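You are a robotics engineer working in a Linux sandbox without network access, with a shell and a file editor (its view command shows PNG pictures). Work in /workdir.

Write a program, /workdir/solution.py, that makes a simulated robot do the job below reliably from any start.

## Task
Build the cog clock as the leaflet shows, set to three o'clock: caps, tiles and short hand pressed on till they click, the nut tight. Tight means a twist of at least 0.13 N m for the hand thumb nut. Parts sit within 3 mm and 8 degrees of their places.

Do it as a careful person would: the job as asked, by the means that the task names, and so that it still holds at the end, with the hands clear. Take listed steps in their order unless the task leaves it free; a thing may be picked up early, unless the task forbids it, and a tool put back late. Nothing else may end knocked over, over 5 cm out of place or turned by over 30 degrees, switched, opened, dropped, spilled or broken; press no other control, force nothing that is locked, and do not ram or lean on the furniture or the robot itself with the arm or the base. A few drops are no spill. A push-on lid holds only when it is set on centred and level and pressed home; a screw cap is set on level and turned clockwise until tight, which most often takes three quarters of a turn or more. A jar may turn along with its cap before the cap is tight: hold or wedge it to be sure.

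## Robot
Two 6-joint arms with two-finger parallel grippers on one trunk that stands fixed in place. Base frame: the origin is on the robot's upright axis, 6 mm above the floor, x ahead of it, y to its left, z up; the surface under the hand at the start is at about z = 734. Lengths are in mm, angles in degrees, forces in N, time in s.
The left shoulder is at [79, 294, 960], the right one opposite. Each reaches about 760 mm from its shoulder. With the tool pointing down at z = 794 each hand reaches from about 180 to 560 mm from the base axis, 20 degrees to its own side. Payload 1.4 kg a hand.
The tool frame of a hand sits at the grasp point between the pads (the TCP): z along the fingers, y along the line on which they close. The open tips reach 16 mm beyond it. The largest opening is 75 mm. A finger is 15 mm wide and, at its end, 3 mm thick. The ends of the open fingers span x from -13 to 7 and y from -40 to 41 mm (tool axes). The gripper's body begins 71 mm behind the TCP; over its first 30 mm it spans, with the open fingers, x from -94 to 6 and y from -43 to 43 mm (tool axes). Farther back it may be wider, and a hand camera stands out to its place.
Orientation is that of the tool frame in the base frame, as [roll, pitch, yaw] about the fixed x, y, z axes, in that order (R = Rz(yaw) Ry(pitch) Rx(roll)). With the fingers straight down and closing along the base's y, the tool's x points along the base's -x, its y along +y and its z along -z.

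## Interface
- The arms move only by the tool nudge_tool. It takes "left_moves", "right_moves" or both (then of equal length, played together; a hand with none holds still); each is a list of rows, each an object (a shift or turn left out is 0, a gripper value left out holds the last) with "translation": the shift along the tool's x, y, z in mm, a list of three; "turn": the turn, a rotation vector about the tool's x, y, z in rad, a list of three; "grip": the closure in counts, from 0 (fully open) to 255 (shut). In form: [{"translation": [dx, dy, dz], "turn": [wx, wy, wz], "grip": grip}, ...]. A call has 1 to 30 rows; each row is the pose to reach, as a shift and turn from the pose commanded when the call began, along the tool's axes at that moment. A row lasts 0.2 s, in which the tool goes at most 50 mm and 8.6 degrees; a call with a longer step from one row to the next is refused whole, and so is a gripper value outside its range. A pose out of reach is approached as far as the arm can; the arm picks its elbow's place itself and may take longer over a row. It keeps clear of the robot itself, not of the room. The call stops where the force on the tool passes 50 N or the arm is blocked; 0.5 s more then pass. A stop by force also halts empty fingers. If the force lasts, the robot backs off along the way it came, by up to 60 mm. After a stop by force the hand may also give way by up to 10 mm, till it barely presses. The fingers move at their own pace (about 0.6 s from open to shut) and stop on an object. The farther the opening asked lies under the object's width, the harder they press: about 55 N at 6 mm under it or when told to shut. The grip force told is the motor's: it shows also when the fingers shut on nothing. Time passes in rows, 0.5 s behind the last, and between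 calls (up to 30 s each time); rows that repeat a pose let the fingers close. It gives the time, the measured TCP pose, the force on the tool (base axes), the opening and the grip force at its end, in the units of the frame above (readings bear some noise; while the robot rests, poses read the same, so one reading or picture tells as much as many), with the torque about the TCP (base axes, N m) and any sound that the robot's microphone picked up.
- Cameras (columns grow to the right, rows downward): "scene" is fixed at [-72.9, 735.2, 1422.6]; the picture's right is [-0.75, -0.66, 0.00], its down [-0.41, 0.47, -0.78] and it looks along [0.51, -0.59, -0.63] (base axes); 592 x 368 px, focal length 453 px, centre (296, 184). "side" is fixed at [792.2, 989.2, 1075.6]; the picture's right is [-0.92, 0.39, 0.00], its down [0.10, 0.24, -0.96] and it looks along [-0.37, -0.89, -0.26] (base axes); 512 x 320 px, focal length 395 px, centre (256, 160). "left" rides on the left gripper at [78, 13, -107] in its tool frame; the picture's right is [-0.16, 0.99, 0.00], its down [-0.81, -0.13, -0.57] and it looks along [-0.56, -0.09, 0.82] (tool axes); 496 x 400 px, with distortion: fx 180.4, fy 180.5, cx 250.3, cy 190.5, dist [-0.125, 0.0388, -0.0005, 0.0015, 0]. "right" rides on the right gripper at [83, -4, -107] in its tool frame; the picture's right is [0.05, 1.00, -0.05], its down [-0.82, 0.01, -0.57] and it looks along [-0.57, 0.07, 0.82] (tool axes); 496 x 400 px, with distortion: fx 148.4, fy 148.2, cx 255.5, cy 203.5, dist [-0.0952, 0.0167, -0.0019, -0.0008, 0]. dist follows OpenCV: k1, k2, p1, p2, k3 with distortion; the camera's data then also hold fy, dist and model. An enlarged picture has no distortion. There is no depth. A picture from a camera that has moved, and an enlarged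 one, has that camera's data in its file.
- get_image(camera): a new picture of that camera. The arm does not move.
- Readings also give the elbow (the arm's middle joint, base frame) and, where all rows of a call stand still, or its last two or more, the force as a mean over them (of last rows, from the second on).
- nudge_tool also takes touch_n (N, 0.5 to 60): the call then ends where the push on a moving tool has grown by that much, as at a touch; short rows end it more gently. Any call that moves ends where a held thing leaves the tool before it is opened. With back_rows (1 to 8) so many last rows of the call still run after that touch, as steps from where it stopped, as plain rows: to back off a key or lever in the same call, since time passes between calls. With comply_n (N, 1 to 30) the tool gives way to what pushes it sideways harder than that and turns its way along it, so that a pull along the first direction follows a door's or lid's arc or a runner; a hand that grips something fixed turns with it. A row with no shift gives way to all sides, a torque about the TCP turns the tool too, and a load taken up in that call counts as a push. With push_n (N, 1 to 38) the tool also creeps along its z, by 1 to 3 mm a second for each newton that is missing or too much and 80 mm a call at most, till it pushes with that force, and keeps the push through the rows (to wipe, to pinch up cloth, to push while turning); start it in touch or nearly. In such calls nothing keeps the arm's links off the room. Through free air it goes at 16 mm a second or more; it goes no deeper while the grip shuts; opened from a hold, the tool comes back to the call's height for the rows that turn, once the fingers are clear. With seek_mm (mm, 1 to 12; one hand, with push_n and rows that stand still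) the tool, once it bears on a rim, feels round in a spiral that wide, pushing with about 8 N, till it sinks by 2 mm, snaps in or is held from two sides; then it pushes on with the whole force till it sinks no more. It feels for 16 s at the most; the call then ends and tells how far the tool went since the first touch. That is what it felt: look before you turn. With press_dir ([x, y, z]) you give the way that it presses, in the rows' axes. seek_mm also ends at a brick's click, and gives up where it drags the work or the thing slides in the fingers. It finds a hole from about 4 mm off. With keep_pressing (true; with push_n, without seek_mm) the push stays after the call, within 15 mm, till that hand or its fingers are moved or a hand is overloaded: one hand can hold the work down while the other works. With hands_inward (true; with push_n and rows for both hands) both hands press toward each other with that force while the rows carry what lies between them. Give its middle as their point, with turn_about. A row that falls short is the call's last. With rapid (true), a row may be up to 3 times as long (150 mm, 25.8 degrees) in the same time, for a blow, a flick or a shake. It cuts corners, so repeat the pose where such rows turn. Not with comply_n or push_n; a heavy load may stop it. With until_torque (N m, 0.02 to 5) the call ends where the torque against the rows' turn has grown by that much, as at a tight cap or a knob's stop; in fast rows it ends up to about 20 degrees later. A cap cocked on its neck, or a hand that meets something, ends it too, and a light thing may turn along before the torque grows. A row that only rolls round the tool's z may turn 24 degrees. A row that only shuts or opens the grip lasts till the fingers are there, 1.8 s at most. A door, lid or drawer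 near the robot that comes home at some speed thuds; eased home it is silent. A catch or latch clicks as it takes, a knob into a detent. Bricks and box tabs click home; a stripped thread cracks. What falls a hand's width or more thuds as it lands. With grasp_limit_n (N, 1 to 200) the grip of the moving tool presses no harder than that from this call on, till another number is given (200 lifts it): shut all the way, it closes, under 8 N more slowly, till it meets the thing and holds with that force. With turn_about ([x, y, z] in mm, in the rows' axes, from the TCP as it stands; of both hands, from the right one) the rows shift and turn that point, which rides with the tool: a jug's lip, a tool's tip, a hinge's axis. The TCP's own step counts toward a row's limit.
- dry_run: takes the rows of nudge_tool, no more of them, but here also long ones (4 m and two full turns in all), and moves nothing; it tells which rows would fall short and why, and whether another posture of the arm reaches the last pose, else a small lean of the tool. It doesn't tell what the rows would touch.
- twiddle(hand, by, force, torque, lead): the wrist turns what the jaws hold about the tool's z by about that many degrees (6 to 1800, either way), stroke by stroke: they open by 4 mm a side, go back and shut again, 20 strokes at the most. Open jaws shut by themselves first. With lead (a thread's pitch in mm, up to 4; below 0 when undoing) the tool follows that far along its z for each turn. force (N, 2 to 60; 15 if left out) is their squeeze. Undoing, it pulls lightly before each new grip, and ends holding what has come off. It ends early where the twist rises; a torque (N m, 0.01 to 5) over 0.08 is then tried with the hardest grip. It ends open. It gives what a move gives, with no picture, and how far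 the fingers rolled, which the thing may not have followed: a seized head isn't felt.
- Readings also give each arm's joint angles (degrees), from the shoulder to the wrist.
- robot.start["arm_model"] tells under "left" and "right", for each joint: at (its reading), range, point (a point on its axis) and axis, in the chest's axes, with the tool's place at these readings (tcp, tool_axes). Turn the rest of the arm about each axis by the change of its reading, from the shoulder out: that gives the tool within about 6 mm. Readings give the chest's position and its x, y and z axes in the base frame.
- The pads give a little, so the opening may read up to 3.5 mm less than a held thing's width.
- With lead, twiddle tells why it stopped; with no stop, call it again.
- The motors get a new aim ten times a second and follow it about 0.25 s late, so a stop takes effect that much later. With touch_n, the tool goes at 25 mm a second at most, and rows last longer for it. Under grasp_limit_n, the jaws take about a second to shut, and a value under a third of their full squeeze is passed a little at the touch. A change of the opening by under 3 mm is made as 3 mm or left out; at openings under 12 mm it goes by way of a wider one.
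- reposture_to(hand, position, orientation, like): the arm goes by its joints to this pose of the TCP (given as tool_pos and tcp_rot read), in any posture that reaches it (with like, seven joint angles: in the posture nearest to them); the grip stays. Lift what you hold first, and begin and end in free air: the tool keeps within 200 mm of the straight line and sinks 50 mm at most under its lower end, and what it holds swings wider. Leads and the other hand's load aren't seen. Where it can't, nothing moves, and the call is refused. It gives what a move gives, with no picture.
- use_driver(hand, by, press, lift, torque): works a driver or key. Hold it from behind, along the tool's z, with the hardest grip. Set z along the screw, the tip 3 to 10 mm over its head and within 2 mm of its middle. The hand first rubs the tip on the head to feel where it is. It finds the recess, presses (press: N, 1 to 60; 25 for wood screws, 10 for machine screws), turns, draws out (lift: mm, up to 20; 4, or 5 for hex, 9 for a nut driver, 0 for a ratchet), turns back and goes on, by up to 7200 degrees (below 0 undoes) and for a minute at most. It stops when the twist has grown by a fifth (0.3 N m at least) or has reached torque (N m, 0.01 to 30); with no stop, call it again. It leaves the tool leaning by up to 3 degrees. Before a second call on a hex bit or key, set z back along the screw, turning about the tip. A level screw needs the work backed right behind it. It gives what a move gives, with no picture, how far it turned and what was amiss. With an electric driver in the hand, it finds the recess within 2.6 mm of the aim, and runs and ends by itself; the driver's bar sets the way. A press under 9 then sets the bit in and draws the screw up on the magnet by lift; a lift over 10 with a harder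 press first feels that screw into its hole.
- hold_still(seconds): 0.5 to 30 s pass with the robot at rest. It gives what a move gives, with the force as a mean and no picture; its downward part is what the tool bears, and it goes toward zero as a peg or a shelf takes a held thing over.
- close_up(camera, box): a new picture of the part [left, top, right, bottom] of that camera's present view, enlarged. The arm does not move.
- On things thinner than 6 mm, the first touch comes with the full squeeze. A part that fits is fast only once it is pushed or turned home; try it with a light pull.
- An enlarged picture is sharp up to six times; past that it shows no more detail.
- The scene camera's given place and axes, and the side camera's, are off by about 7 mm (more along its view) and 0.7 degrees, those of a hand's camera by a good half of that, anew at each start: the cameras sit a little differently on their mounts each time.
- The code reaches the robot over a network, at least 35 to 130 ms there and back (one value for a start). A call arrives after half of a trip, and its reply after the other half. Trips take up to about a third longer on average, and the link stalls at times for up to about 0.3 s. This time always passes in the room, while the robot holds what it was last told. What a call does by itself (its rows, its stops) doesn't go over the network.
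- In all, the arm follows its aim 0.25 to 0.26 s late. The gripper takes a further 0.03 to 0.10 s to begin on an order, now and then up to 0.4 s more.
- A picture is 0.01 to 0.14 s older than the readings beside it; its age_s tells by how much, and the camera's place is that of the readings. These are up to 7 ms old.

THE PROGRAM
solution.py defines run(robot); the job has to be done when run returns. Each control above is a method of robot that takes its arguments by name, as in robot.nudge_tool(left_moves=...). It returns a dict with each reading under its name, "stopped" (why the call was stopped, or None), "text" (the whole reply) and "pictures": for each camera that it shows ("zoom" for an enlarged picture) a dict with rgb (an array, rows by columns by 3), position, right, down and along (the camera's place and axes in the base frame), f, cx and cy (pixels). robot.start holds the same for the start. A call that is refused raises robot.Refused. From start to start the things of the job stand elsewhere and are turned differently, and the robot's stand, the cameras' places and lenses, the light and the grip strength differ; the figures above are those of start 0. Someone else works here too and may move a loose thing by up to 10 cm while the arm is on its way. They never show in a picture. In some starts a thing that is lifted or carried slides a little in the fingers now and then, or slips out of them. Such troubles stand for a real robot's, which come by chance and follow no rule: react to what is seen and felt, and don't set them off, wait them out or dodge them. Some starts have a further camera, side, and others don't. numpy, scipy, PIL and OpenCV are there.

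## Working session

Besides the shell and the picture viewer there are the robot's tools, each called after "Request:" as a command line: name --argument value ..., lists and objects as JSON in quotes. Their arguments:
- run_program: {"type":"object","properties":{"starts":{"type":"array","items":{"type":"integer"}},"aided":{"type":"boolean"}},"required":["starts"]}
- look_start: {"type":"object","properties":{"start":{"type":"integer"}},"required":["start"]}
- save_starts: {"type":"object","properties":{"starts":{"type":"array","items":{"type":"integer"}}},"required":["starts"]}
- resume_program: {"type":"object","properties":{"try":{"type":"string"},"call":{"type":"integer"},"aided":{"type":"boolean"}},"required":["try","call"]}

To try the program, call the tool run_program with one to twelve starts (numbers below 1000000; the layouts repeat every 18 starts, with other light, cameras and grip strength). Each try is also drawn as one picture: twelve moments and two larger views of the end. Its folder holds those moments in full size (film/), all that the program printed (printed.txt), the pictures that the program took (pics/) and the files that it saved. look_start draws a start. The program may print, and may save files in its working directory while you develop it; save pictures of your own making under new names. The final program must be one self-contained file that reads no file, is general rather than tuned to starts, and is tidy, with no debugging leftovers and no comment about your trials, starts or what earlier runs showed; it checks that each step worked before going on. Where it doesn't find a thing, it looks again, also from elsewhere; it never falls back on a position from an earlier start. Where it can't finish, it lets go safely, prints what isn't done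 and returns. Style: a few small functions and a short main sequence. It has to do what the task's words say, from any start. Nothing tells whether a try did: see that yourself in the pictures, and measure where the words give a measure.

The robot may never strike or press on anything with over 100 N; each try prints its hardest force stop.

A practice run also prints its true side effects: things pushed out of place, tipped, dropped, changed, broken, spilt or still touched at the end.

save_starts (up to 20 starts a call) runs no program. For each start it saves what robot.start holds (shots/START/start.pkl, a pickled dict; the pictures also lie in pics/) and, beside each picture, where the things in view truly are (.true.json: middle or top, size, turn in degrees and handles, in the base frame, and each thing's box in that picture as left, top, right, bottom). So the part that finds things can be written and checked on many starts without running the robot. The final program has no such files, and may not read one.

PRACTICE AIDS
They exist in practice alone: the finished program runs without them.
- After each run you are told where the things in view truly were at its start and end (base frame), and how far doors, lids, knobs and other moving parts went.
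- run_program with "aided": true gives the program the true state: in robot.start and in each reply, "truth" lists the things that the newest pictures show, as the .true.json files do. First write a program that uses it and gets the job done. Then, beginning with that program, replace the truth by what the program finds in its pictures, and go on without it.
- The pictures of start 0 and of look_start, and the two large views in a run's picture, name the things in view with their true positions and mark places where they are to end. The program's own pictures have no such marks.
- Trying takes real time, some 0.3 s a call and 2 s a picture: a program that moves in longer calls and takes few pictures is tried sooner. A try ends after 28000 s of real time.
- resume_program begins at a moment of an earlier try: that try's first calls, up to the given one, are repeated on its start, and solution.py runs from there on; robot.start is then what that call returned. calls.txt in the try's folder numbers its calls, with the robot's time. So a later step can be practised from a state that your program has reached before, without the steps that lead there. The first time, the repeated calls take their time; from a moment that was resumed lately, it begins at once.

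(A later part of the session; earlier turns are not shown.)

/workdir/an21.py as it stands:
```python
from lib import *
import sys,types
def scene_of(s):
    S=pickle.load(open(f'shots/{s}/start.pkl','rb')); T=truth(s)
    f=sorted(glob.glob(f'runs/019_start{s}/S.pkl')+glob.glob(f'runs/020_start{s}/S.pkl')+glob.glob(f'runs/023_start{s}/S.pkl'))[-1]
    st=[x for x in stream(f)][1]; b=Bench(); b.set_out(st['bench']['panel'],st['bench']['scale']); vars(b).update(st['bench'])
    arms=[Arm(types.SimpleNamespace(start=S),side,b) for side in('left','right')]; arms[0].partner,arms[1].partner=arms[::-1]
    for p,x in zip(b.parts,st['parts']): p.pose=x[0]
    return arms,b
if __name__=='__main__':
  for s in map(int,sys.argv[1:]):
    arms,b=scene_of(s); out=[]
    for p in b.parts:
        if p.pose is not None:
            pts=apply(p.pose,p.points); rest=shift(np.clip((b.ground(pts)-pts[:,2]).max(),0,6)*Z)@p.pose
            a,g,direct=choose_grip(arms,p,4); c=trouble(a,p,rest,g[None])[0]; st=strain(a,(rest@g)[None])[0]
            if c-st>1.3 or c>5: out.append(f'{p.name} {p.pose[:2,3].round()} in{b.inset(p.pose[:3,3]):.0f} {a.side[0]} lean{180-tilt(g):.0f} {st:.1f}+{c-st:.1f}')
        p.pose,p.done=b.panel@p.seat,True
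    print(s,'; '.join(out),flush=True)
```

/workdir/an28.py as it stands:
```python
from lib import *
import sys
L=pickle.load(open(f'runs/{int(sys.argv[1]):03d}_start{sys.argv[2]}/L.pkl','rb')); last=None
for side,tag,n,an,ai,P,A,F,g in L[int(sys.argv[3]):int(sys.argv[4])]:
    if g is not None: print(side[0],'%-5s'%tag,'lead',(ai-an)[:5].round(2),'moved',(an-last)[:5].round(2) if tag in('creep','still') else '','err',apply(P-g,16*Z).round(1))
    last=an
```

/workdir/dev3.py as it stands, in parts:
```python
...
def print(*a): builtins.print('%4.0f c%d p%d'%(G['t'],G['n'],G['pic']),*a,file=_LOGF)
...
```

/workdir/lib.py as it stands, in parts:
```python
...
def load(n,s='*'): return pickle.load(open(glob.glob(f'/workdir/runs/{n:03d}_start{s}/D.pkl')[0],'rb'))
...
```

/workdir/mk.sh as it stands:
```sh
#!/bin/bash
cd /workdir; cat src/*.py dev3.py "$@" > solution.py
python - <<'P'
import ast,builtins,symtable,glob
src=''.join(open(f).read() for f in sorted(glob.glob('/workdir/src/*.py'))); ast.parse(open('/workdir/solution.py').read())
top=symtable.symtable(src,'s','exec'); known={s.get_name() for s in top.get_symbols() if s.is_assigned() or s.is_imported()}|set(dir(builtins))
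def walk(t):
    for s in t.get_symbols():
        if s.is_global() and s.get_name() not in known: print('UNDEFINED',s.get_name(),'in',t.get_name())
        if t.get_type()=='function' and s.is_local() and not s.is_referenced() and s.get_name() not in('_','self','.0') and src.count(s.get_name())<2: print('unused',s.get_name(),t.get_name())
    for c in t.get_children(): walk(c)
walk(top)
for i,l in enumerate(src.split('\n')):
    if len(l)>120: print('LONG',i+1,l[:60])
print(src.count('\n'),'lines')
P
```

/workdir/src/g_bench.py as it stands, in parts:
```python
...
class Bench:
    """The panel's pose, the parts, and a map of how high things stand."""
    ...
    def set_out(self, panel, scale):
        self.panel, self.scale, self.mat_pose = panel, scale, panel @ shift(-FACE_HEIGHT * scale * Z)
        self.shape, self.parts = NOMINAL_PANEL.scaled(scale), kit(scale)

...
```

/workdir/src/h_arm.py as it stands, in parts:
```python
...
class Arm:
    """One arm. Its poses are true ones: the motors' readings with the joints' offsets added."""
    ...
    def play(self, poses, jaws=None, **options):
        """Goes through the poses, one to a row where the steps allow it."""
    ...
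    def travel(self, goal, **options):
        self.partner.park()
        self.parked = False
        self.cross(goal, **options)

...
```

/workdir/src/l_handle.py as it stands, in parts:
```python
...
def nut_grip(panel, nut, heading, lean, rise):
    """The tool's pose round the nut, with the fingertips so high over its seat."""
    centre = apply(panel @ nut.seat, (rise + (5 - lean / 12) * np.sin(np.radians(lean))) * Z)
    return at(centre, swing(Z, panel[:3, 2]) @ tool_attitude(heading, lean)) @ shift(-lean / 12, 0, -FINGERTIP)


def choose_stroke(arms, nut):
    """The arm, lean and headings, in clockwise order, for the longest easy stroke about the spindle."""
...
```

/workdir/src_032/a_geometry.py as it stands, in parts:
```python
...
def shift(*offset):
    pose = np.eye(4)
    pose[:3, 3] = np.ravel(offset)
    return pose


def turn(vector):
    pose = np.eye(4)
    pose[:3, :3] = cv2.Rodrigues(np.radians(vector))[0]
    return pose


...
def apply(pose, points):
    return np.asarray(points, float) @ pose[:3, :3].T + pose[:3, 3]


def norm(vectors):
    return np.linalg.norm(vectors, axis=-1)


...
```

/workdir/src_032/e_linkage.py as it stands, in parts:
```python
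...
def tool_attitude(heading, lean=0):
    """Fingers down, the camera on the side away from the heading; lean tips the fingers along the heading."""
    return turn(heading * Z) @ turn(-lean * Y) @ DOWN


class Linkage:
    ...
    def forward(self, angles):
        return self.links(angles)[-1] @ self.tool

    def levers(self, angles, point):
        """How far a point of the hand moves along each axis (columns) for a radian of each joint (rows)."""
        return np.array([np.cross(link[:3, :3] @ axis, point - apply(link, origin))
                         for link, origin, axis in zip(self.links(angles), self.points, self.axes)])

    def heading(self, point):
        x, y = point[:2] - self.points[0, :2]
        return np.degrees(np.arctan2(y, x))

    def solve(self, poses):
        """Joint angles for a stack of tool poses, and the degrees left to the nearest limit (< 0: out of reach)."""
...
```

```bash
cd /workdir && python an28.py 34 38 0 70
```

```text
r fwd   lead [0.01 0.06 0.33 1.35 0.81] moved  err [6.  2.5 3.3]
r back  lead [-0.22  0.78 -1.19  2.28 -1.35] moved  err [5.6 1.5 2.4]
r still lead [-0.23  0.75 -1.14  1.18 -0.81] moved [ 0.02  0.02 -0.06  1.1  -0.55] err [1.6 0.8 1.7]
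r still lead [-0.23  0.75 -1.14  1.18 -0.81] moved [0. 0. 0. 0. 0.] err [1.6 0.8 1.7]
r still lead [-0.23  0.75 -1.14  1.18 -0.81] moved [0. 0. 0. 0. 0.] err [1.6 0.8 1.7]
r still lead [-0.23  0.75 -1.14  1.18 -0.81] moved [0. 0. 0. 0. 0.] err [1.6 0.8 1.7]
r still lead [-0.23  0.75 -1.14  1.18 -0.81] moved [0. 0. 0. 0. 0.] err [1.6 0.8 1.7]
r still lead [-0.23  0.75 -1.14  1.19 -0.81] moved [0. 0. 0. 0. 0.] err [1.6 0.8 1.7]
r still lead [-0.23  0.75 -1.14  1.19 -0.81] moved [0. 0. 0. 0. 0.] err [1.6 0.8 1.7]
r still lead [-0.23  0.75 -1.14  1.19 -0.81] moved [0. 0. 0. 0. 0.] err [1.6 0.8 1.7]
r still lead [-0.23  0.75 -1.14  1.19 -0.81] moved [0. 0. 0. 0. 0.] err [1.6 0.8 1.7]
r still lead [-0.23  0.75 -1.14  1.19 -0.81] moved [0. 0. 0. 0. 0.] err [1.6 0.8 1.7]
r creep lead [-0.16  0.03  0.5   0.23 -0.6 ] moved [-0.08  0.76 -1.08  1.21 -0.21] err [-0.5 -0.4 -0.8]
r still lead [-0.16  0.03  0.5   0.23 -0.6 ] moved [0. 0. 0. 0. 0.] err [-0.5 -0.4 -0.8]
r fwd   lead [ 0.02 -0.37  1.04  1.46  1.04] moved  err [7.4 3.7 3. ]
r back  lead [-0.05  0.57 -0.88  1.3  -0.56] moved  err [3.1 0.5 1.6]
r creep lead [-0.02  0.24 -1.25  0.64 -0.5 ] moved [ 0.18  0.24  1.18  1.09 -0.1 ] err [-6.2 -1.9 -7.9]
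r creep lead [ 0.01 -0.12  0.54 -0.66 -0.54] moved [ 0.09  0.13 -2.14 -0.1   0.03] err [0.4 2.3 2.3]
r creep lead [-0.03  0.24 -0.12  0.58 -0.39] moved [-0.22  0.01  0.83 -0.72  0.03] err [ 1.7  0.5 -1.5]
r creep lead [-0.   -0.14 -0.36  0.7  -0.39] moved [ 0.04 -0.32  0.59  0.26 -0.04] err [-1.  -0.4 -1.9]
r creep lead [ 0.05 -0.91  1.33 -0.53 -0.39] moved [-0.08  0.59 -1.82  0.92 -0.01] err [ 0.9 -0.4  1.4]
r creep lead [ 0.03  0.22 -1.27  0.24 -0.35] moved [ 0.12 -0.83  2.67 -0.66 -0.06] err [-4.7 -1.7 -4.3]
r creep lead [-0.1  -0.53  1.54 -0.92 -0.52] moved [ 0.18  0.51 -3.15  0.18  0.18] err [3.2 3.7 7.4]
r creep lead [-0.08  0.1  -0.84  0.61 -0.38] moved [-0.15 -0.59  2.78  0.29 -0.06] err [-5.3 -2.  -2.1]
r creep lead [-0.02  0.12 -0.38 -0.37 -0.34] moved [ 0.08  0.03 -0.81 -0.45 -0.05] err [-1.5  1.   2.3]
r creep lead [ 0.01 -0.32  1.24 -0.61 -0.16] moved [-0.22  0.8  -1.64  0.    0.03] err [3.9 1.1 3.5]
r creep lead [ 0.02 -0.86  1.84 -0.21 -0.21] moved [ 0.06  0.79 -0.28  0.92  0.01] err [-0.2 -0.2 -3.4]
r creep lead [-0.   -1.01  1.73 -0.68 -0.28] moved [ 0.04 -0.14 -0.13  0.75 -0.  ] err [-2.7 -1.1 -2.1]
r still lead [-0.   -1.01  1.73 -0.68 -0.28] moved [0. 0. 0. 0. 0.] err [-2.7 -1.1 -2.1]
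r fwd   lead [ 0.08 -0.05  0.61  1.6   1.05] moved  err [7.3 3.1 3.8]
r back  lead [-0.02  0.49 -0.78  1.16 -0.58] moved  err [ 3.1 -0.   1.2]
r creep lead [ 0.06 -0.77  1.68 -0.29 -0.56] moved [ 0.13  1.11 -1.74  1.85 -0.08] err [-0.9 -0.2 -1.8]
r creep lead [ 0.06 -0.95  1.71 -0.58 -0.36] moved [-0.06  0.05 -0.36  0.22 -0.2 ] err [-0.8 -0.1 -0.5]
r still lead [ 0.06 -0.95  1.71 -0.58 -0.36] moved [0. 0. 0. 0. 0.] err [-0.8 -0.1 -0.5]
r fwd   lead [0.03 0.16 0.2  1.82 1.08] moved  err [6.8 3.3 3.8]
r back  lead [-0.11 -0.71  2.01 -0.53 -0.66] moved  err [3.4 0.9 3.1]
r creep lead [-0.06 -0.04 -0.25  0.58 -0.61] moved [ 0.1  -0.38  2.58  0.11 -0.06] err [-5.2 -2.2 -7. ]
r creep lead [ 0.06 -1.21  2.08 -1.74 -0.63] moved [ 0.06  0.96 -2.7   0.95 -0.  ] err [-2.   0.1 -2.7]
r creep lead [-0.04 -0.91  2.22 -1.16 -0.54] moved [-0.14 -0.46 -0.71 -0.74 -0.02] err [4.3 1.8 6.1]
r creep lead [-0.03 -0.22 -0.05  0.45 -0.45] moved [-0.08 -0.52  2.62 -0.06 -0.09] err [-2.7 -2.2 -2.7]
r creep lead [ 0.   -1.34  3.15 -1.53 -0.52] moved [ 0.15  1.07 -3.67  0.77  0.05] err [3.6 2.4 5.8]
r creep lead [-0.06  0.39 -1.16  0.57 -0.36] moved [-0.1  -1.61  4.68 -0.37 -0.12] err [-7.1 -3.7 -3.3]
r creep lead [ 0.1   0.02 -0.66 -0.28 -0.36] moved [ 0.11  0.25 -0.9  -0.58 -0.03] err [-2.8 -0.2 -0.4]
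r creep lead [-0.01 -0.92  2.37 -0.97 -0.33] moved [-0.16  1.25 -3.25  0.26  0.12] err [5.7 1.8 4.9]
r creep lead [-0.01  0.46 -1.28  0.67 -0.22] moved [-0.11 -1.21  4.   -0.09 -0.11] err [-4.5 -4.  -4.8]
r creep lead [-0.   -0.85  0.94 -1.13 -0.35] moved [ 0.21  1.19 -2.62  0.26  0.04] err [ 0.2  0.5 -2.5]
r creep lead [ 0.03 -0.24 -0.25 -0.22 -0.27] moved [-0.16 -0.89  1.15 -0.32 -0.09] err [-0.4 -1.2  0.1]
r creep lead [-0.02 -0.25  0.04 -0.5  -0.36] moved [ 0.18  0.24 -0.36  0.05  0.06] err [-0.6  0.5 -0.3]
r still lead [-0.02 -0.25  0.04 -0.5  -0.36] moved [0. 0. 0. 0. 0.] err [-0.6  0.5 -0.3]
r travel lead [-0.22 -0.21  0.28  0.22  0.57] moved  err [-228.6 -345.1   82.7]
l travel lead [ 0.31  0.14 -0.13 -0.09  0.87] moved  err [-10.6 134.8  -0.2]
l fwd   lead [-0.16  0.44 -0.46  1.76 -1.09] moved  err [ 3.7 -3.5  2.3]
l back  lead [ 0.07  0.27 -0.23  1.66  1.33] moved  err [ 3.8 -4.5  1.9]
l creep lead [-0.11 -0.12  0.21  0.35  0.52] moved [-0.1   0.13  0.37  1.79  0.88] err [-3.2  1.9 -2.4]
l creep lead [-0.01 -0.18  0.43 -0.47  0.46] moved [ 0.02  0.01 -0.98 -0.18 -0.01] err [ 1.7 -0.6  2.9]
l creep lead [ 0.15  0.4  -0.49  0.09  0.46] moved [-0.12 -0.02  1.14 -0.2  -0.05] err [-2.1  2.2 -2.9]
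l creep lead [ 0.09 -0.05  0.01 -0.48  0.33] moved [ 0.17  0.07 -0.81 -0.05  0.02] err [ 1.  -1.   0.9]
l creep lead [-0.01 -0.14  0.33 -0.17  0.3 ] moved [-0.03  0.09 -0.02  0.15  0.05] err [ 0.6 -0.4  0.1]
l still lead [-0.01 -0.15  0.33 -0.16  0.3 ] moved [0. 0. 0. 0. 0.] err [ 0.6 -0.4  0.1]
l fwd   lead [-0.11  0.52 -0.54  1.71 -1.17] moved  err [ 3.7 -2.6  2.4]
l back  lead [ 0.03  0.19 -0.1   0.45  0.45] moved  err [ 1.  -1.5  1.3]
l creep lead [-0.01  0.27 -0.39  0.67  0.5 ] moved [-0.16 -0.04  0.73 -0.06 -0.02] err [-1.5  1.2 -2.2]
l creep lead [ 0.05 -0.14  0.27  0.15  0.56] moved [ 0.07  0.03 -0.87  0.09 -0.08] err [ 1.6 -1.2  2. ]
l creep lead [ 0.02  0.21 -0.37  0.47  0.5 ] moved [-0.1  -0.11  0.85  0.    0.07] err [-1.6  1.5 -1.5]
l creep lead [-0.    0.12 -0.23 -0.05  0.39] moved [ 0.15  0.01 -0.35 -0.1   0.04] err [-0.1 -0.6  0.4]
l still lead [-0.    0.12 -0.23 -0.05  0.39] moved [0. 0. 0. 0. 0.] err [-0.1 -0.6  0.4]
```

```bash
cd /workdir && cp src_032/h_arm.py src/ && cat > an29.py <<'E'
from an21 import *
for s in range(18):
    arms,b=scene_of(s); nut=b.parts[-1]; nut.pose=b.panel@nut.seat
    a,lean,H=choose_stroke(arms,nut)
    j=lambda a,lean,H: a.linkage.solve(np.array([nut_grip(b.panel,nut,h,lean,5) for h in H]))[0][:,2].min()
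    print(s,b.panel[:3,3].round(),a.side,lean,np.ptp(H),'j4 %.0f'%j(a,lean,H))
    if j(a,lean,H)<45:
        h0=H.mean()
        for lean in (25,30,35,40): print('    ',lean,[round(j(a,lean,h0+np.array([-k,k]))) for k in (24,32,40,48)])
E
python an29.py
```

```text
0 [510. 169. 773.] left 10 128.0 j4 64
1 [494. 166. 773.] left 10 128.0 j4 71
2 [545. -19. 769.] right 30 96.0 j4 44
     25 [46, 42, 37, 27]
     30 [60, 56, 51, 44]
     35 [70, 66, 61, 54]
     40 [79, 75, 70, 62]
3 [455. 125. 774.] left 10 128.0 j4 80
4 [428.  53. 781.] left 10 128.0 j4 74
5 [408.  -9. 789.] right 10 128.0 j4 69
6 [486. 123. 790.] left 10 128.0 j4 65
7 [401.  95. 785.] left 10 128.0 j4 90
8 [513.  73. 773.] left 20 128.0 j4 53
9 [428.  80. 781.] left 10 128.0 j4 80
10 [424. -12. 789.] right 10 128.0 j4 64
11 [541. 111. 770.] left 20 128.0 j4 46
12 [440.  11. 775.] left 10 128.0 j4 59
13 [465. 180. 772.] left 10 128.0 j4 84
14 [528. 138. 789.] left 15 128.0 j4 51
15 [526.  71. 777.] left 25 128.0 j4 50
16 [451.  70. 776.] left 10 128.0 j4 70
17 [487. 155. 782.] left 10 128.0 j4 71
```

```bash
cd /workdir && python - <<'E'
import re,glob,numpy as np
for f in sorted(glob.glob('runs/032_start*/log.txt')):
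    t=open(f).read(); R=re.findall(r'(?:stroke|MISS).* r[\d.]+ n(\d+) \[([^\]]*)\]',t)
    n=np.array([int(a) for a,b in R]); e=np.array([list(map(float,b.split())) for a,b in R])
    C=re.findall(r'creep \[[^\]]*\] (\d) \[([^\]]*)\]',t); c=np.array([np.linalg.norm(list(map(float,b.split()))) for a,b in C])
    print(f[9:17],len(n),'n %.1f max %d'%(n.mean(),n.max()),'worst',np.sort(np.linalg.norm(e,axis=1))[-3:].round(1),'minz',e[:,2].min(),t.count('MISS'),'| picks',np.sort(c)[-3:].round(1))
E
grep -h -B3 -A1 -E "creep .* 4 " runs/032_start*/log.txt | grep -E "plan|creep" | cut -c1-120 | paste - - | awk '{$1=$1};1' | head -30
```

```text
start0/l 21 n 10.0 max 16 worst [2.  2.3 4.9] minz -3.7 0 | picks [1.9 2.9 3.1]
start38/ 28 n 10.2 max 16 worst [11.  12.1 19.3] minz -6.8 4 | picks [3.3 4.7 5.7]
start40/ 18 n 7.6 max 16 worst [1.4 1.5 1.7] minz -1.2 0 | picks [2.1 2.3 2.8]
start41/ 19 n 7.5 max 16 worst [1.5 1.5 1.7] minz -1.5 0 | picks [1.1 1.5 1.5]
start44/ 17 n 10.1 max 16 worst [1.3 1.4 3.1] minz -1.1 0 | picks [1.1 1.9 3.1]
start47/ 19 n 10.4 max 16 worst [3.  3.5 4.5] minz -2.6 0 | picks [2.2 3.3 3.5]
start48/ 22 n 11.8 max 16 worst [7.2 7.2 7.6] minz -3.8 1 | picks [2.4 3.4 4.5]
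start49/ 19 n 7.2 max 13 worst [1.5 1.5 2.3] minz -1.7 0 | picks [1.8 3.7 5.7]
start50/ 21 n 11.0 max 16 worst [4.  4.2 4.5] minz -2.3 0 | picks [3.9 5.  7.6]
start51/ 22 n 10.8 max 15 worst [1.9 3.6 4.1] minz -2.5 0 | picks [1.  2.  2.5]
start52/ 21 n 7.0 max 14 worst [1.4 1.4 1.8] minz -1.2 0 | picks [1.4 1.6 4.2]
start9/l 23 n 8.2 max 16 worst [1.3 1.4 1.5] minz -1.3 0 | picks [1.2 1.4 1.6]
152 c103 p66 plan left lean 20/20 j4 48 direct cost 0.7 162 c110 p67 creep [-1.1 0.1 1.8] 4 [-0.1 0.7 -0.2] F [7.7 1.7 4.6]
464 c327 p162 plan right lean 10/10 j4 65 STAGED cost 0.3 479 c335 p163 creep [-0.8 -0.4 0.8] 4 [-0.3 0.4 0.1] F [ 8. 1.6 -2. ]
565 c390 p180 plan left lean 10/10 j4 58 STAGED cost 0.5 575 c397 p181 creep [0.1 0.8 2.4] 4 [ 2.1 -1.7 1.1] F [-6.2 6. 1.1]
729 c504 p219 plan left lean 50/50 j4 33 STAGED cost 34.7 739 c511 p220 creep [-0. 1.1 0.2] 4 [1. 0.7 2.8] F [ 0.9 -0.9 0.6]
821 c563 p247 plan left lean 15/15 j4 49 direct cost 1.6 837 c571 p248 creep [-0.4 1.2 1.2] 4 [0.2 1. 1.6] F [-6.9 6.3 1.4]
529 c348 p181 plan left lean 15/15 j4 72 direct cost 0.7 546 c356 p182 creep [-0.3 2.3 1.8] 4 [ 1.8 -0.5 1.3] F [ 3.5 -4. -1.4]
565 c371 p189 plan left lean 25/25 j4 53 direct cost 0.9 576 c378 p190 creep [-2.1 0. 1. ] 4 [ 0.3 -0.3 -0.5] F [ 6.1 -8.2 -1.9]
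597 c396 p199 plan right lean 15/15 j4 54 STAGED cost 1.8 614 c404 p200 creep [-0.9 1.1 1.8] 4 [ 3.3 -1.6 3. ] F [ 7.8 -1.3 -1.6]
794 c519 p241 plan right lean 40/40 j4 49 STAGED cost 4.2 812 c527 p242 creep [-1.6 0.3 2.5] 4 [3.5 0.4 4.5] F [-3.6 -0.6 1.8]
251 c170 p111 plan left lean 10/10 j4 99 direct cost 0.1 261 c177 p112 creep [-1.1 -1.2 1.1] 4 [-2.7 0.2 0.5] F [-1.4 0.3 1.9]
283 c196 p123 plan left lean 5/25 j4 160 direct cost 1.5 294 c203 p124 creep [-3.7 1.1 -1.8] 4 [ 1.6 -0.7 1.1] F [ 2.1 -3. -0.5]
341 c243 p145 plan left lean 15/6 j4 96 direct cost 0.4 353 c250 p146 creep [-1.6 -0.6 -0.1] 4 [-0.4 -0.1 -0.9] F [ 1.6 1. -0.3]
403 c292 p169 plan right lean 10/10 j4 140 direct cost 4.5 419 c300 p170 creep [-1.2 -1. -0.2] 4 [0.2 1. 0.5] F [ 3.1 0.2 -0.7]
500 c363 p193 plan left lean 5/5 j4 62 direct cost 1.0 511 c370 p194 creep [0.9 0.7 1.9] 4 [-1.5 1.4 -1. ] F [-0.6 -1.1 -1.1]
1091 c707 p447 plan left lean 10/10 j4 88 direct cost 0.2 1107 c715 p448 creep [0.6 2.5 0.2] 4 [ 0.5 -0.4 1.1] F [ 3.1 -3.5 -1.9]
194 c130 p83 plan left lean 15/14 j4 108 direct cost 0.2 207 c137 p84 creep [-0.4 0.4 1.8] 4 [0. 0.5 0.1] F [ 5.1 1.1 -2.6]
230 c156 p95 plan left lean 10/15 j4 137 direct cost 2.0 243 c163 p96 creep [-0.9 1. 0.5] 4 [-0.1 0.5 -0.4] F [-0.9 0.5 1.9]
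561 c389 p200 plan right lean 65/26 j4 128 STAGED cost 5.3 571 c396 p201 creep [-1.6 1.3 1.3] 4 [1.4 0.5 0. ] F [-2. 0.8 1.1]
398 c299 p168 plan left lean 20/20 j4 86 direct cost 0.4 415 c307 p169 creep [-1.4 -0.4 2. ] 4 [-0.1 0.3 0.2] F [ 3.3 -5.8 -2.3]
459 c336 p178 plan left lean 10/10 j4 59 direct cost 0.3 474 c344 p179 creep [-0.9 -1.3 2.3] 4 [-1.1 1.4 -0.7] F [-0.2 1.9 -2. ]
500 c368 p192 plan right lean 40/15 j4 75 STAGED cost 2.0 519 c375 p193 creep [-1.4 1.1 1.9] 4 [-2.1 1.5 -1.8] F [ 2.5 0.1 -2.5]
765 c528 p245 plan right lean 60/45 j4 43 STAGED cost 4.2 775 c535 p246 creep [-1.7 1. 1.7] 4 [-0.8 -0.4 -0.5] F [ 7.9 2.5 -2.6]
198 c144 p88 plan left lean 15/16 j4 45 direct cost 0.7 208 c151 p89 creep [-1.8 -0.5 2. ] 4 [-3.4 -0.1 -0.6] F [ 7.4 2.8 -2. ]
230 c170 p100 plan left lean 20/20 j4 43 direct cost 1.1 239 c177 p101 creep [-2.1 -0.8 1.3] 4 [ 0.8 -0. 1.5] F [-9.4 -1. 0.7]
333 c246 p138 plan left lean 20/20 j4 44 direct cost 2.3 344 c253 p139 creep [-0.7 0.5 2. ] 4 [-0.4 0.9 0. ] F [-2.6 4.7 -1.1]
444 c324 p164 plan left lean 10/10 j4 62 direct cost 0.2 460 c332 p165 creep [-0.3 1.1 1.9] 4 [2.1 0.3 0.5] F [-1.3 -0.8 2.5]
712 c489 p218 plan right lean 45/45 j4 41 STAGED cost 4.6 729 c497 p219 creep [-1.8 -0.8 -0.8] 4 [-0.8 -0.9 -0.6] F [ 4.9 3. -1. ]
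741 c504 p220 plan left lean 15/15 j4 70 direct cost 0.4 757 c512 p221 creep [0.4 1.6 1.3] 4 [-0.4 -0.2 0.7] F [-4.4 4. 0.8]
781 c531 p232 plan right lean 25/25 j4 45 STAGED cost 1.5 796 c539 p233 creep [-1.1 -0.7 1.3] 4 [-2.4 -1.3 -1.8] F [ 2.1 -0.1 6.1]
808 c546 p234 plan left lean 15/15 j4 74 direct cost 0.2 824 c554 p235 creep [-1.5 -0. 1.6] 4 [-0.1 0.9 -0.4] F [ 4.6 -4.2 -2.3]
```

```bash
cd /workdir; cat > t25.py <<'E'
def main(robot):
    b=Bench(); arms=[Arm(robot,s,b) for s in ('left','right')]; arms[0].partner,arms[1].partner=arms[::-1]
    b.set_out(shift(541,-15,760)@turn(-90*Z),1.)
    def show(a,tag,P):
        an,ai=a.linkage.solve(np.array([a.pose,a.aim]))[0]
        with np.printoptions(precision=2): print(tag,'aim',apply(a.aim-P,16*Z).round(1),'at',apply(a.pose-P,16*Z).round(1),'lead',(ai-an)[:5].round(2),np.array(a.reply[a.side+'_joint angles'])[[1,3,4]])
    for a,(x,y) in ((arms[1],(530,-15)),(arms[0],(530,120))):
        P=shift(x,y,865)@tool_attitude(a.linkage.heading(np.array([x,y,0]))+48,30)@shift(-2.5,0,-16)
        a.travel(P,jaws=29); show(a,'T',P)
        for k in range(4): a.play([shift(0,0,.05*(-1)**k)@P]); show(a,'tiny',P)
        for z in (-1,-2,-3,-4,-5,-4,-3,-2,-1,0): a.play([shift(0,0,z)@P]); show(a,'z',P)
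        for z in (-1,-2,-3,-4,-3,-2,-1,0): a.play([shift(z,0,0)@P]); show(a,'x',P)
E
./mk.sh t25.py
```

```text
1642 lines
```

Request:
run_program --starts '[38]' --aided true

```text
start 38: the program ran to its end; ended at 56 s after 52 calls; force stops 0; side effects: none; picture: runs/035_start38/film.png
truly, at the start (base frame, mm): copper cog wheel middle [353.0, 133.0, 746.0], turned -133.0 degrees; silver cog wheel middle [484.0, 184.0, 748.0], turned -42.0 degrees; teal cog wheel middle [669.0, 233.0, 748.0], turned 143.0 degrees; gold cog wheel middle [404.0, 323.0, 748.0], turned 48.0 degrees; red cog wheel middle [503.0, 276.0, 748.0], turned -160.0 degrees; blue cog wheel middle [581.0, 226.0, 748.0], turned -72.0 degrees; long clock hand middle [677.0, -288.0, 746.0], turned -104.0 degrees; arbor cap middle [449.0, -298.0, 747.0], turned 0.0 degrees; arbor cap middle [565.0, -368.0, 747.0], turned -88.0 degrees; arbor cap middle [381.0, -110.0, 747.0], turned 69.0 degrees; number twelve tile middle [398.0, -287.0, 747.0], turned 51.0 degrees; number three tile middle [556.0, -414.0, 736.0], turned 116.0 degrees; number six tile middle [387.0, -161.0, 747.0], turned -32.0 degrees; number nine tile middle [385.0, -39.0, 747.0], turned 145.0 degrees; short clock hand middle [513.0, -244.0, 746.0], turned 91.0 degrees; hand thumb nut middle [508.0, -309.0, 747.0], turned 172.0 degrees
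truly, at the end (base frame, mm): copper cog wheel middle [353.0, 133.0, 746.0], turned -133.0 degrees; silver cog wheel middle [484.0, 184.0, 748.0], turned -42.0 degrees; teal cog wheel middle [669.0, 233.0, 748.0], turned 143.0 degrees; gold cog wheel middle [404.0, 323.0, 748.0], turned 48.0 degrees; red cog wheel middle [503.0, 276.0, 748.0], turned -160.0 degrees; blue cog wheel middle [581.0, 226.0, 748.0], turned -72.0 degrees; long clock hand middle [677.0, -288.0, 746.0], turned -104.0 degrees; arbor cap middle [449.0, -298.0, 747.0], turned 0.0 degrees; arbor cap middle [381.0, -110.0, 747.0], turned 69.0 degrees; number twelve tile middle [398.0, -287.0, 747.0], turned 51.0 degrees; number three tile middle [556.0, -414.0, 736.0], turned 116.0 degrees; number six tile middle [387.0, -161.0, 747.0], turned -32.0 degrees; number nine tile middle [385.0, -39.0, 747.0], turned 145.0 degrees; short clock hand middle [513.0, -244.0, 746.0], turned 91.0 degrees; hand thumb nut middle [508.0, -309.0, 747.0], turned 172.0 degrees; clock panel middle [545.0, -24.0, 787.0], turned -86.0 degrees
```

```bash
cd /workdir && cut -d' ' -f5- runs/035_start38/log.txt | tr -s ' '
```

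```text
p-1 T aim [-0. -0. 0.] at [-2.3 -3.2 0.7] lead [-0.05 0.49 -0.54 -0.42 -0.82] [56. 45.5 59.5]
p-1 tiny aim [-0. -0. 0.1] at [-2.3 -3.2 0.7] lead [-0.05 0.49 -0.56 -0.41 -0.82] [56. 45.5 59.5]
p-1 tiny aim [-0. -0. -0.] at [-2.3 -3.2 0.7] lead [-0.05 0.49 -0.53 -0.43 -0.82] [56. 45.5 59.5]
p-1 tiny aim [-0. -0. 0.1] at [-2.3 -3.2 0.7] lead [-0.05 0.49 -0.56 -0.41 -0.82] [56. 45.5 59.5]
p-1 tiny aim [-0. -0. -0.] at [-0.7 -3.4 0.6] lead [ 0.03 0.35 -0.32 -0.3 -0.86] [56.3 45. 59.5]
p-1 z aim [-0. -0. -1.] at [-0.8 -3.2 0.6] lead [ 0.01 0.29 0.01 -0.6 -0.83] [56.3 45. 59.5]
p-1 z aim [-0. -0. -2.] at [-0.7 -2.9 0.2] lead [-0.02 0.2 0.32 -0.81 -0.84] [56.2 45.2 59.3]
p-1 z aim [-0. -0. -3.] at [-0.5 -2.4 -0.9] lead [-0.05 0.24 0.18 -0.59 -0.81] [56.2 45.5 59. ]
p-1 z aim [-0. -0. -4.] at [-0.8 -2.3 -2.5] lead [-0.07 0.35 -0.15 -0.35 -0.82] [56.2 45.9 58.5]
p-1 z aim [-0. -0. -5.] at [-1.6 -2.9 -5.3] lead [-0.04 0.39 -0.6 -0.15 -0.78] [56.1 46.7 58.1]
p-1 z aim [-0. -0. -4.] at [-1.1 -2.6 -5.2] lead [-0.07 0.34 -0.71 0.11 -0.86] [56.1 46.6 58.1]
p-1 z aim [-0. -0. -3.] at [-0.1 -2.7 -3.9] lead [-0.02 0.31 -0.64 0.23 -0.87] [56.2 46.3 58.1]
p-1 z aim [-0. -0. -2.] at [ 0.4 -2.7 -3.3] lead [ 0.02 0.39 -0.91 0.56 -0.85] [56.2 46.2 58.1]
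p-1 z aim [-0. -0. -1.] at [ 2.2 -1.6 -0.5] lead [ 0.01 0.29 -0.43 0.61 -0.8 ] [56.2 45.6 58.2]
p-1 z aim [-0. -0. 0.] at [ 2.7 -1.2 0.9] lead [ 0. 0.27 -0.34 0.69 -0.79] [56.3 45.2 58.4]
p-1 x aim [-1. -0. 0.] at [ 1.8 -1.3 0.3] lead [ 0.01 0.02 0.04 0.41 -0.8 ] [56.2 45.4 58.4]
p-1 x aim [-2. -0. 0.] at [-0.3 -2.1 -1.8] lead [ 0.04 -0.23 0.14 0.08 -0.81] [56. 46.1 58.3]
p-1 x aim [-3. -0. 0.] at [-3.8 -3. -4.2] lead [ 0. -0.33 -0.08 -0.27 -0.78] [55.7 47.2 58.2]
p-1 x aim [-4. -0. 0.] at [-5.3 -3.2 -4.5] lead [-0. -0.39 0.01 -0.46 -0.78] [55.4 47.7 58.1]
p-1 x aim [-3. -0. 0.] at [-4.7 -3.4 -4.2] lead [ 0.06 -0.1 -0.52 -0.13 -0.58] [55.5 47.5 58.2]
p-1 x aim [-2. -0. 0.] at [-0.8 -2.1 -0.2] lead [ 0.08 0.01 0.02 0.02 -0.58] [55.7 46.4 58.3]
p-1 x aim [-1. -0. 0.] at [ 0.6 -1.3 0.4] lead [ 0.05 0.18 -0.25 0.39 -0.54] [56. 45.8 58.4]
p-1 x aim [-0. -0. 0.] at [ 2.7 -0.8 1.4] lead [ 0.04 0.29 -0.3 0.68 -0.56] [56.3 45.1 58.5]
p-1 T aim [-0. -0. 0.] at [-2.6 0.4 -1.2] lead [ 0.12 0.37 -0.77 0.27 0.7 ] [41.7 71.5 47.6]
p-1 tiny aim [-0. -0. 0.1] at [-2.6 0.4 -1.2] lead [ 0.12 0.36 -0.77 0.28 0.7 ] [41.7 71.5 47.6]
p-1 tiny aim [-0. -0. -0.] at [-2.6 0.4 -1.2] lead [ 0.12 0.37 -0.76 0.26 0.7 ] [41.7 71.5 47.6]
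p-1 tiny aim [-0. -0. 0.1] at [-2.6 0. -1.1] lead [ 0.05 0.38 -0.8 0.33 0.6 ] [41.7 71.4 47.6]
p-1 tiny aim [-0. -0. -0.] at [-2.5 0. -1. ] lead [ 0.06 0.37 -0.73 0.28 0.6 ] [41.8 71.4 47.6]
p-1 z aim [-0. -0. -1.] at [-3. -0.6 -0.9] lead [-0.01 0.53 -0.78 0.21 0.64] [41.7 71.5 47.6]
p-1 z aim [-0. -0. -2.] at [-2.4 0. -1. ] lead [ 0.08 0.48 -0.48 -0.03 0.64] [41.8 71.5 47.5]
p-1 z aim [-0. -0. -3.] at [-2. -0.1 -0.9] lead [ 0.07 0.56 -0.42 -0.07 0.6 ] [41.8 71.5 47.4]
p-1 z aim [-0. -0. -4.] at [-2.4 -0.9 -2.5] lead [-0.05 0.45 -0.36 -0.11 0.53] [41.9 71.6 47.1]
p-1 z aim [-0. -0. -5.] at [-1.9 -0.7 -3.3] lead [ 0.02 0.48 -0.37 -0.01 0.61] [41.9 71.8 46.9]
p-1 z aim [-0. -0. -4.] at [-1.6 -0.6 -3.1] lead [ 0.06 0.44 -0.5 0.21 0.66] [41.9 71.8 46.8]
p-1 z aim [-0. -0. -3.] at [-1.4 -0.5 -2.8] lead [ 0.05 0.44 -0.68 0.46 0.59] [41.9 71.8 46.9]
p-1 z aim [-0. -0. -2.] at [ 0.1 -2.3 -0.6] lead [-0.03 0.4 -0.41 0.63 0.64] [41.9 71.3 46.9]
p-1 z aim [-0. -0. -1.] at [ 0.4 -1.8 -0.3] lead [ 0.03 0.34 -0.47 0.73 0.63] [41.9 71.3 46.9]
p-1 z aim [-0. -0. 0.] at [ 1.5 -2.6 1.7] lead [-0.02 0.3 -0.23 0.78 0.56] [41.9 70.9 47.1]
p-1 x aim [-1. -0. 0.] at [ 0.8 -2.7 1.5] lead [-0. 0.09 0.11 0.54 0.61] [41.8 71. 47.1]
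p-1 x aim [-2. -0. 0.] at [ 0.8 -2.7 1.5] lead [ 0.05 -0.13 0.48 0.41 0.63] [41.8 71. 47.1]
p-1 x aim [-3. -0. 0.] at [-2.7 -1.2 -2.2] lead [ 0.08 -0.24 -0.05 0.4 0.63] [41.7 71.8 47.1]
p-1 x aim [-4. -0. 0.] at [-3.2 -1.2 -2.3] lead [ 0.1 -0.35 0.12 0.36 0.64] [41.7 71.9 47.1]
p-1 x aim [-3. -0. 0.] at [-3.2 -1.2 -2.3] lead [ 0.05 -0.13 -0.25 0.49 0.62] [41.7 71.9 47.1]
p-1 x aim [-2. -0. 0.] at [-3.1 -1.1 -2.4] lead [ 0.01 0.07 -0.62 0.64 0.61] [41.7 71.9 47.1]
p-1 x aim [-1. -0. 0.] at [-2.2 -1. -1.9] lead [ 0.01 0.25 -0.83 0.79 0.57] [41.8 71.7 47.1]
p-1 x aim [-0. -0. 0.] at [-0.5 -1.7 0.1] lead [-0.04 0.43 -0.75 0.81 0.54] [41.8 71.3 47.1]
p-1 END real 27 s, in calls 27, cpu 1 rss 138 panel moved [0. 0. 0.]
```

```bash
cd /workdir && cat > t26.py <<'E'
def step(a,P,v):
    e=apply(P-a.pose,16*Z); kind,g,c=v; d=g*e*min(1,c/norm(g*e))
    an,ai=a.linkage.solve(np.array([a.pose,a.aim]))[0]; J=np.radians(a.linkage.levers(an,apply(a.pose,16*Z)))
    if kind=='C': a.play([shift(d)@a.aim])
    if kind=='J': a.play([a.linkage.forward(ai+d@np.linalg.pinv(J))])
    if kind=='W': w=np.array([1,1,1,4,4,.1]); a.play([a.linkage.forward(ai+w*(d@np.linalg.pinv(w[:,None]*J)))])
def main(robot):
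    b=Bench(); arms=[Arm(robot,s,b) for s in ('left','right')]; arms[0].partner,arms[1].partner=arms[::-1]
    b.set_out(shift(541,-15,760)@turn(-90*Z),1.); L=[]
    for a,(x,y),lean in ((arms[1],(530,-15),30),(arms[0],(480,120),10)):
        h0=a.linkage.heading(np.array([x,y,0]))
        way=[shift(x,y,870)@tool_attitude(h0+h,lean)@shift(-2.5,0,-16) for h in range(48,15,-8)]; P=way[0]
        a.travel(P,jaws=29)
        for k in range(4):
            for v in (('C',.5,1.),('C',.7,1.6),('J',.5,1.),('J',.7,1.6),('W',.7,1.6)):
                if k%2: a.play(way+way[::-1]+[P]*2)
                else: a.play([shift(0,0,z)@P for z in (20,20,14,9,4,-1)])
                E=[apply(a.pose-P,16*Z)]
                while len(E)<9 and norm(E[-1])>1.2: step(a,P,v); E.append(apply(a.pose-P,16*Z))
                L.append((a.side,k%2,v,np.array(E)))
    pickle.dump(L,open('L.pkl','wb'))
E
cat > an30.py <<'E'
import pickle,glob,sys,numpy as np
L=sum((pickle.load(open(f,'rb')) for f in glob.glob(f'runs/{int(sys.argv[1]):03d}_start*/L.pkl')),[])
for side in('right','left'):
    for v in sorted({l[2] for l in L}):
        R=[np.linalg.norm(l[3],axis=1) for l in L if l[0]==side and l[2]==v]
        print(side,v,'n %.1f'%np.mean([len(r)-1 for r in R]),'first %.1f'%np.mean([r[0] for r in R]),'final',np.sort([r[-1] for r in R])[-4:].round(1),'excursion',np.sort([r[1:].max()-r[0] for r in R if len(r)>1])[-3:].round(1))
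E
./mk.sh t26.py
```

```text
1642 lines
```

Request:
run_program --starts '[38,48,50]' --aided true

```text
start 38: the program ran to its end; ended at 212 s after 160 calls; force stops 0; side effects: none; picture: runs/036_start38/film.png
truly, at the start (base frame, mm): copper cog wheel middle [353.0, 133.0, 746.0], turned -133.0 degrees; silver cog wheel middle [484.0, 184.0, 748.0], turned -42.0 degrees; teal cog wheel middle [669.0, 233.0, 748.0], turned 143.0 degrees; gold cog wheel middle [404.0, 323.0, 748.0], turned 48.0 degrees; red cog wheel middle [503.0, 276.0, 748.0], turned -160.0 degrees; blue cog wheel middle [581.0, 226.0, 748.0], turned -72.0 degrees; long clock hand middle [677.0, -288.0, 746.0], turned -104.0 degrees; arbor cap middle [449.0, -298.0, 747.0], turned 0.0 degrees; arbor cap middle [565.0, -368.0, 747.0], turned -88.0 degrees; arbor cap middle [381.0, -110.0, 747.0], turned 69.0 degrees; number twelve tile middle [398.0, -287.0, 747.0], turned 51.0 degrees; number three tile middle [556.0, -414.0, 736.0], turned 116.0 degrees; number six tile middle [387.0, -161.0, 747.0], turned -32.0 degrees; number nine tile middle [385.0, -39.0, 747.0], turned 145.0 degrees; short clock hand middle [513.0, -244.0, 746.0], turned 91.0 degrees; hand thumb nut middle [508.0, -309.0, 747.0], turned 172.0 degrees
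truly, at the end (base frame, mm): copper cog wheel middle [353.0, 133.0, 746.0], turned -133.0 degrees; silver cog wheel middle [484.0, 184.0, 748.0], turned -42.0 degrees; teal cog wheel middle [669.0, 233.0, 748.0], turned 143.0 degrees; gold cog wheel middle [404.0, 323.0, 748.0], turned 48.0 degrees; red cog wheel middle [503.0, 276.0, 748.0], turned -160.0 degrees; blue cog wheel middle [581.0, 226.0, 748.0], turned -72.0 degrees; long clock hand middle [677.0, -288.0, 746.0], turned -104.0 degrees; arbor cap middle [449.0, -298.0, 747.0], turned 0.0 degrees; arbor cap middle [381.0, -110.0, 747.0], turned 69.0 degrees; number twelve tile middle [398.0, -287.0, 747.0], turned 51.0 degrees; number three tile middle [556.0, -414.0, 736.0], turned 116.0 degrees; number six tile middle [387.0, -161.0, 747.0], turned -32.0 degrees; number nine tile middle [385.0, -39.0, 747.0], turned 145.0 degrees; short clock hand middle [513.0, -244.0, 746.0], turned 91.0 degrees; hand thumb nut middle [508.0, -309.0, 747.0], turned 172.0 degrees; clock panel middle [545.0, -24.0, 787.0], turned -86.0 degrees

start 48: the program ran to its end; ended at 208 s after 164 calls; force stops 0; side effects: none; picture: runs/036_start48/film.png
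truly, at the start (base frame, mm): copper cog wheel middle [406.0, 201.0, 752.0], turned -10.0 degrees; silver cog wheel middle [542.0, 182.0, 752.0], turned -118.0 degrees; teal cog wheel middle [456.0, 295.0, 752.0], turned 85.0 degrees; gold cog wheel middle [458.0, 375.0, 752.0], turned 73.0 degrees; red cog wheel middle [545.0, 358.0, 752.0], turned -124.0 degrees; blue cog wheel middle [328.0, 232.0, 752.0], turned 159.0 degrees; long clock hand middle [505.0, -175.0, 750.0], turned -82.0 degrees; arbor cap middle [247.0, -304.0, 741.0], turned -86.0 degrees; arbor cap middle [298.0, -242.0, 751.0], turned 139.0 degrees; arbor cap middle [367.0, -300.0, 751.0], turned 31.0 degrees; number twelve tile middle [290.0, -153.0, 751.0], turned -47.0 degrees; number three tile middle [286.0, -321.0, 751.0], turned 68.0 degrees; number six tile middle [336.0, -199.0, 751.0], turned 46.0 degrees; number nine tile middle [299.0, -4.0, 751.0], turned -14.0 degrees; short clock hand middle [420.0, -191.0, 750.0], turned 102.0 degrees; hand thumb nut middle [421.0, -272.0, 751.0], turned -123.0 degrees
truly, at the end (base frame, mm): copper cog wheel middle [406.0, 201.0, 752.0], turned -10.0 degrees; silver cog wheel middle [542.0, 182.0, 752.0], turned -118.0 degrees; teal cog wheel middle [456.0, 295.0, 752.0], turned 85.0 degrees; gold cog wheel middle [458.0, 375.0, 752.0], turned 73.0 degrees; red cog wheel middle [545.0, 358.0, 752.0], turned -124.0 degrees; blue cog wheel middle [328.0, 232.0, 752.0], turned 159.0 degrees; long clock hand middle [505.0, -175.0, 750.0], turned -82.0 degrees; arbor cap middle [247.0, -304.0, 741.0], turned -86.0 degrees; arbor cap middle [298.0, -242.0, 751.0], turned 139.0 degrees; arbor cap middle [367.0, -300.0, 751.0], turned 31.0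 degrees; number twelve tile middle [290.0, -153.0, 751.0], turned -47.0 degrees; number three tile middle [286.0, -321.0, 751.0], turned 68.0 degrees; number six tile middle [336.0, -199.0, 751.0], turned 46.0 degrees; number nine tile middle [299.0, -4.0, 751.0], turned -14.0 degrees; short clock hand middle [420.0, -191.0, 750.0], turned 102.0 degrees; hand thumb nut middle [421.0, -272.0, 751.0], turned -123.0 degrees

start 50: the program ran to its end; ended at 217 s after 179 calls; force stops 0; side effects: none; picture: runs/036_start50/film.png
truly, at the start (base frame, mm): copper cog wheel middle [516.0, 353.0, 765.0], turned -136.0 degrees; silver cog wheel middle [411.0, 388.0, 765.0], turned -19.0 degrees; teal cog wheel middle [705.0, 320.0, 761.0], turned -27.0 degrees; gold cog wheel middle [643.0, 397.0, 765.0], turned 110.0 degrees; red cog wheel middle [407.0, 295.0, 765.0], turned 173.0 degrees; blue cog wheel middle [532.0, 450.0, 765.0], turned 79.0 degrees; long clock hand middle [685.0, -57.0, 763.0], turned 44.0 degrees; arbor cap middle [499.0, -92.0, 765.0], turned -91.0 degrees; arbor cap middle [603.0, -124.0, 765.0], turned -154.0 degrees; arbor cap middle [364.0, -180.0, 755.0], turned -99.0 degrees; number twelve tile middle [429.0, -234.0, 764.0], turned -166.0 degrees; number three tile middle [435.0, -80.0, 764.0], turned -28.0 degrees; number six tile middle [419.0, -170.0, 764.0], turned -95.0 degrees; number nine tile middle [365.0, -241.0, 759.0], turned 92.0 degrees; short clock hand middle [364.0, -122.0, 764.0], turned 172.0 degrees; hand thumb nut middle [545.0, -67.0, 764.0], turned -179.0 degrees
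truly, at the end (base frame, mm): copper cog wheel middle [516.0, 353.0, 765.0], turned -136.0 degrees; silver cog wheel middle [411.0, 388.0, 765.0], turned -19.0 degrees; teal cog wheel middle [705.0, 320.0, 761.0], turned -27.0 degrees; gold cog wheel middle [643.0, 397.0, 765.0], turned 110.0 degrees; red cog wheel middle [407.0, 295.0, 765.0], turned 173.0 degrees; blue cog wheel middle [532.0, 450.0, 765.0], turned 79.0 degrees; long clock hand middle [685.0, -57.0, 763.0], turned 44.0 degrees; arbor cap middle [499.0, -92.0, 765.0], turned -91.0 degrees; arbor cap middle [603.0, -124.0, 765.0], turned -154.0 degrees; arbor cap middle [364.0, -180.0, 755.0], turned -99.0 degrees; number twelve tile middle [429.0, -234.0, 764.0], turned -166.0 degrees; number three tile middle [435.0, -80.0, 764.0], turned -28.0 degrees; number six tile middle [419.0, -170.0, 764.0], turned -95.0 degrees; number nine tile middle [365.0, -241.0, 759.0], turned 92.0 degrees; short clock hand middle [364.0, -122.0, 764.0], turned 172.0 degrees; hand thumb nut middle [545.0, -67.0, 764.0], turned -179.0 degrees
```

```bash
cd /workdir && python an30.py 36
```

```text
right ('C', 0.5, 1.0) n 4.6 first 4.4 final [1.  1.1 1.1 1.2] excursion [-0.5  0.1  1.7]
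right ('C', 0.7, 1.6) n 2.5 first 4.2 final [1.  1.  1.1 1.1] excursion [-1.1  0.4  4.3]
right ('J', 0.5, 1.0) n 4.2 first 4.2 final [1.1 1.2 1.2 2.1] excursion [-0.2 -0.1  0. ]
right ('J', 0.7, 1.6) n 3.2 first 4.6 final [1.1 1.1 1.1 1.2] excursion [0.9 2.7 3.3]
right ('W', 0.7, 1.6) n 2.9 first 3.7 final [0.9 1.  1.2 1.2] excursion [-0.3  0.   1.2]
left ('C', 0.5, 1.0) n 3.0 first 2.5 final [1.  1.1 1.1 2. ] excursion [-0.   0.1  0.6]
left ('C', 0.7, 1.6) n 2.5 first 2.8 final [1.1 1.1 1.2 1.2] excursion [-0.3  0.6  1.1]
left ('J', 0.5, 1.0) n 2.8 first 2.7 final [0.8 0.8 1.  1. ] excursion [0.4 0.6 1. ]
left ('J', 0.7, 1.6) n 2.1 first 2.6 final [1.1 1.2 1.2 1.2] excursion [-0.3 -0.1  1.1]
left ('W', 0.7, 1.6) n 2.2 first 2.8 final [0.8 0.9 1.1 1.2] excursion [-0.6 -0.2  0.6]
```

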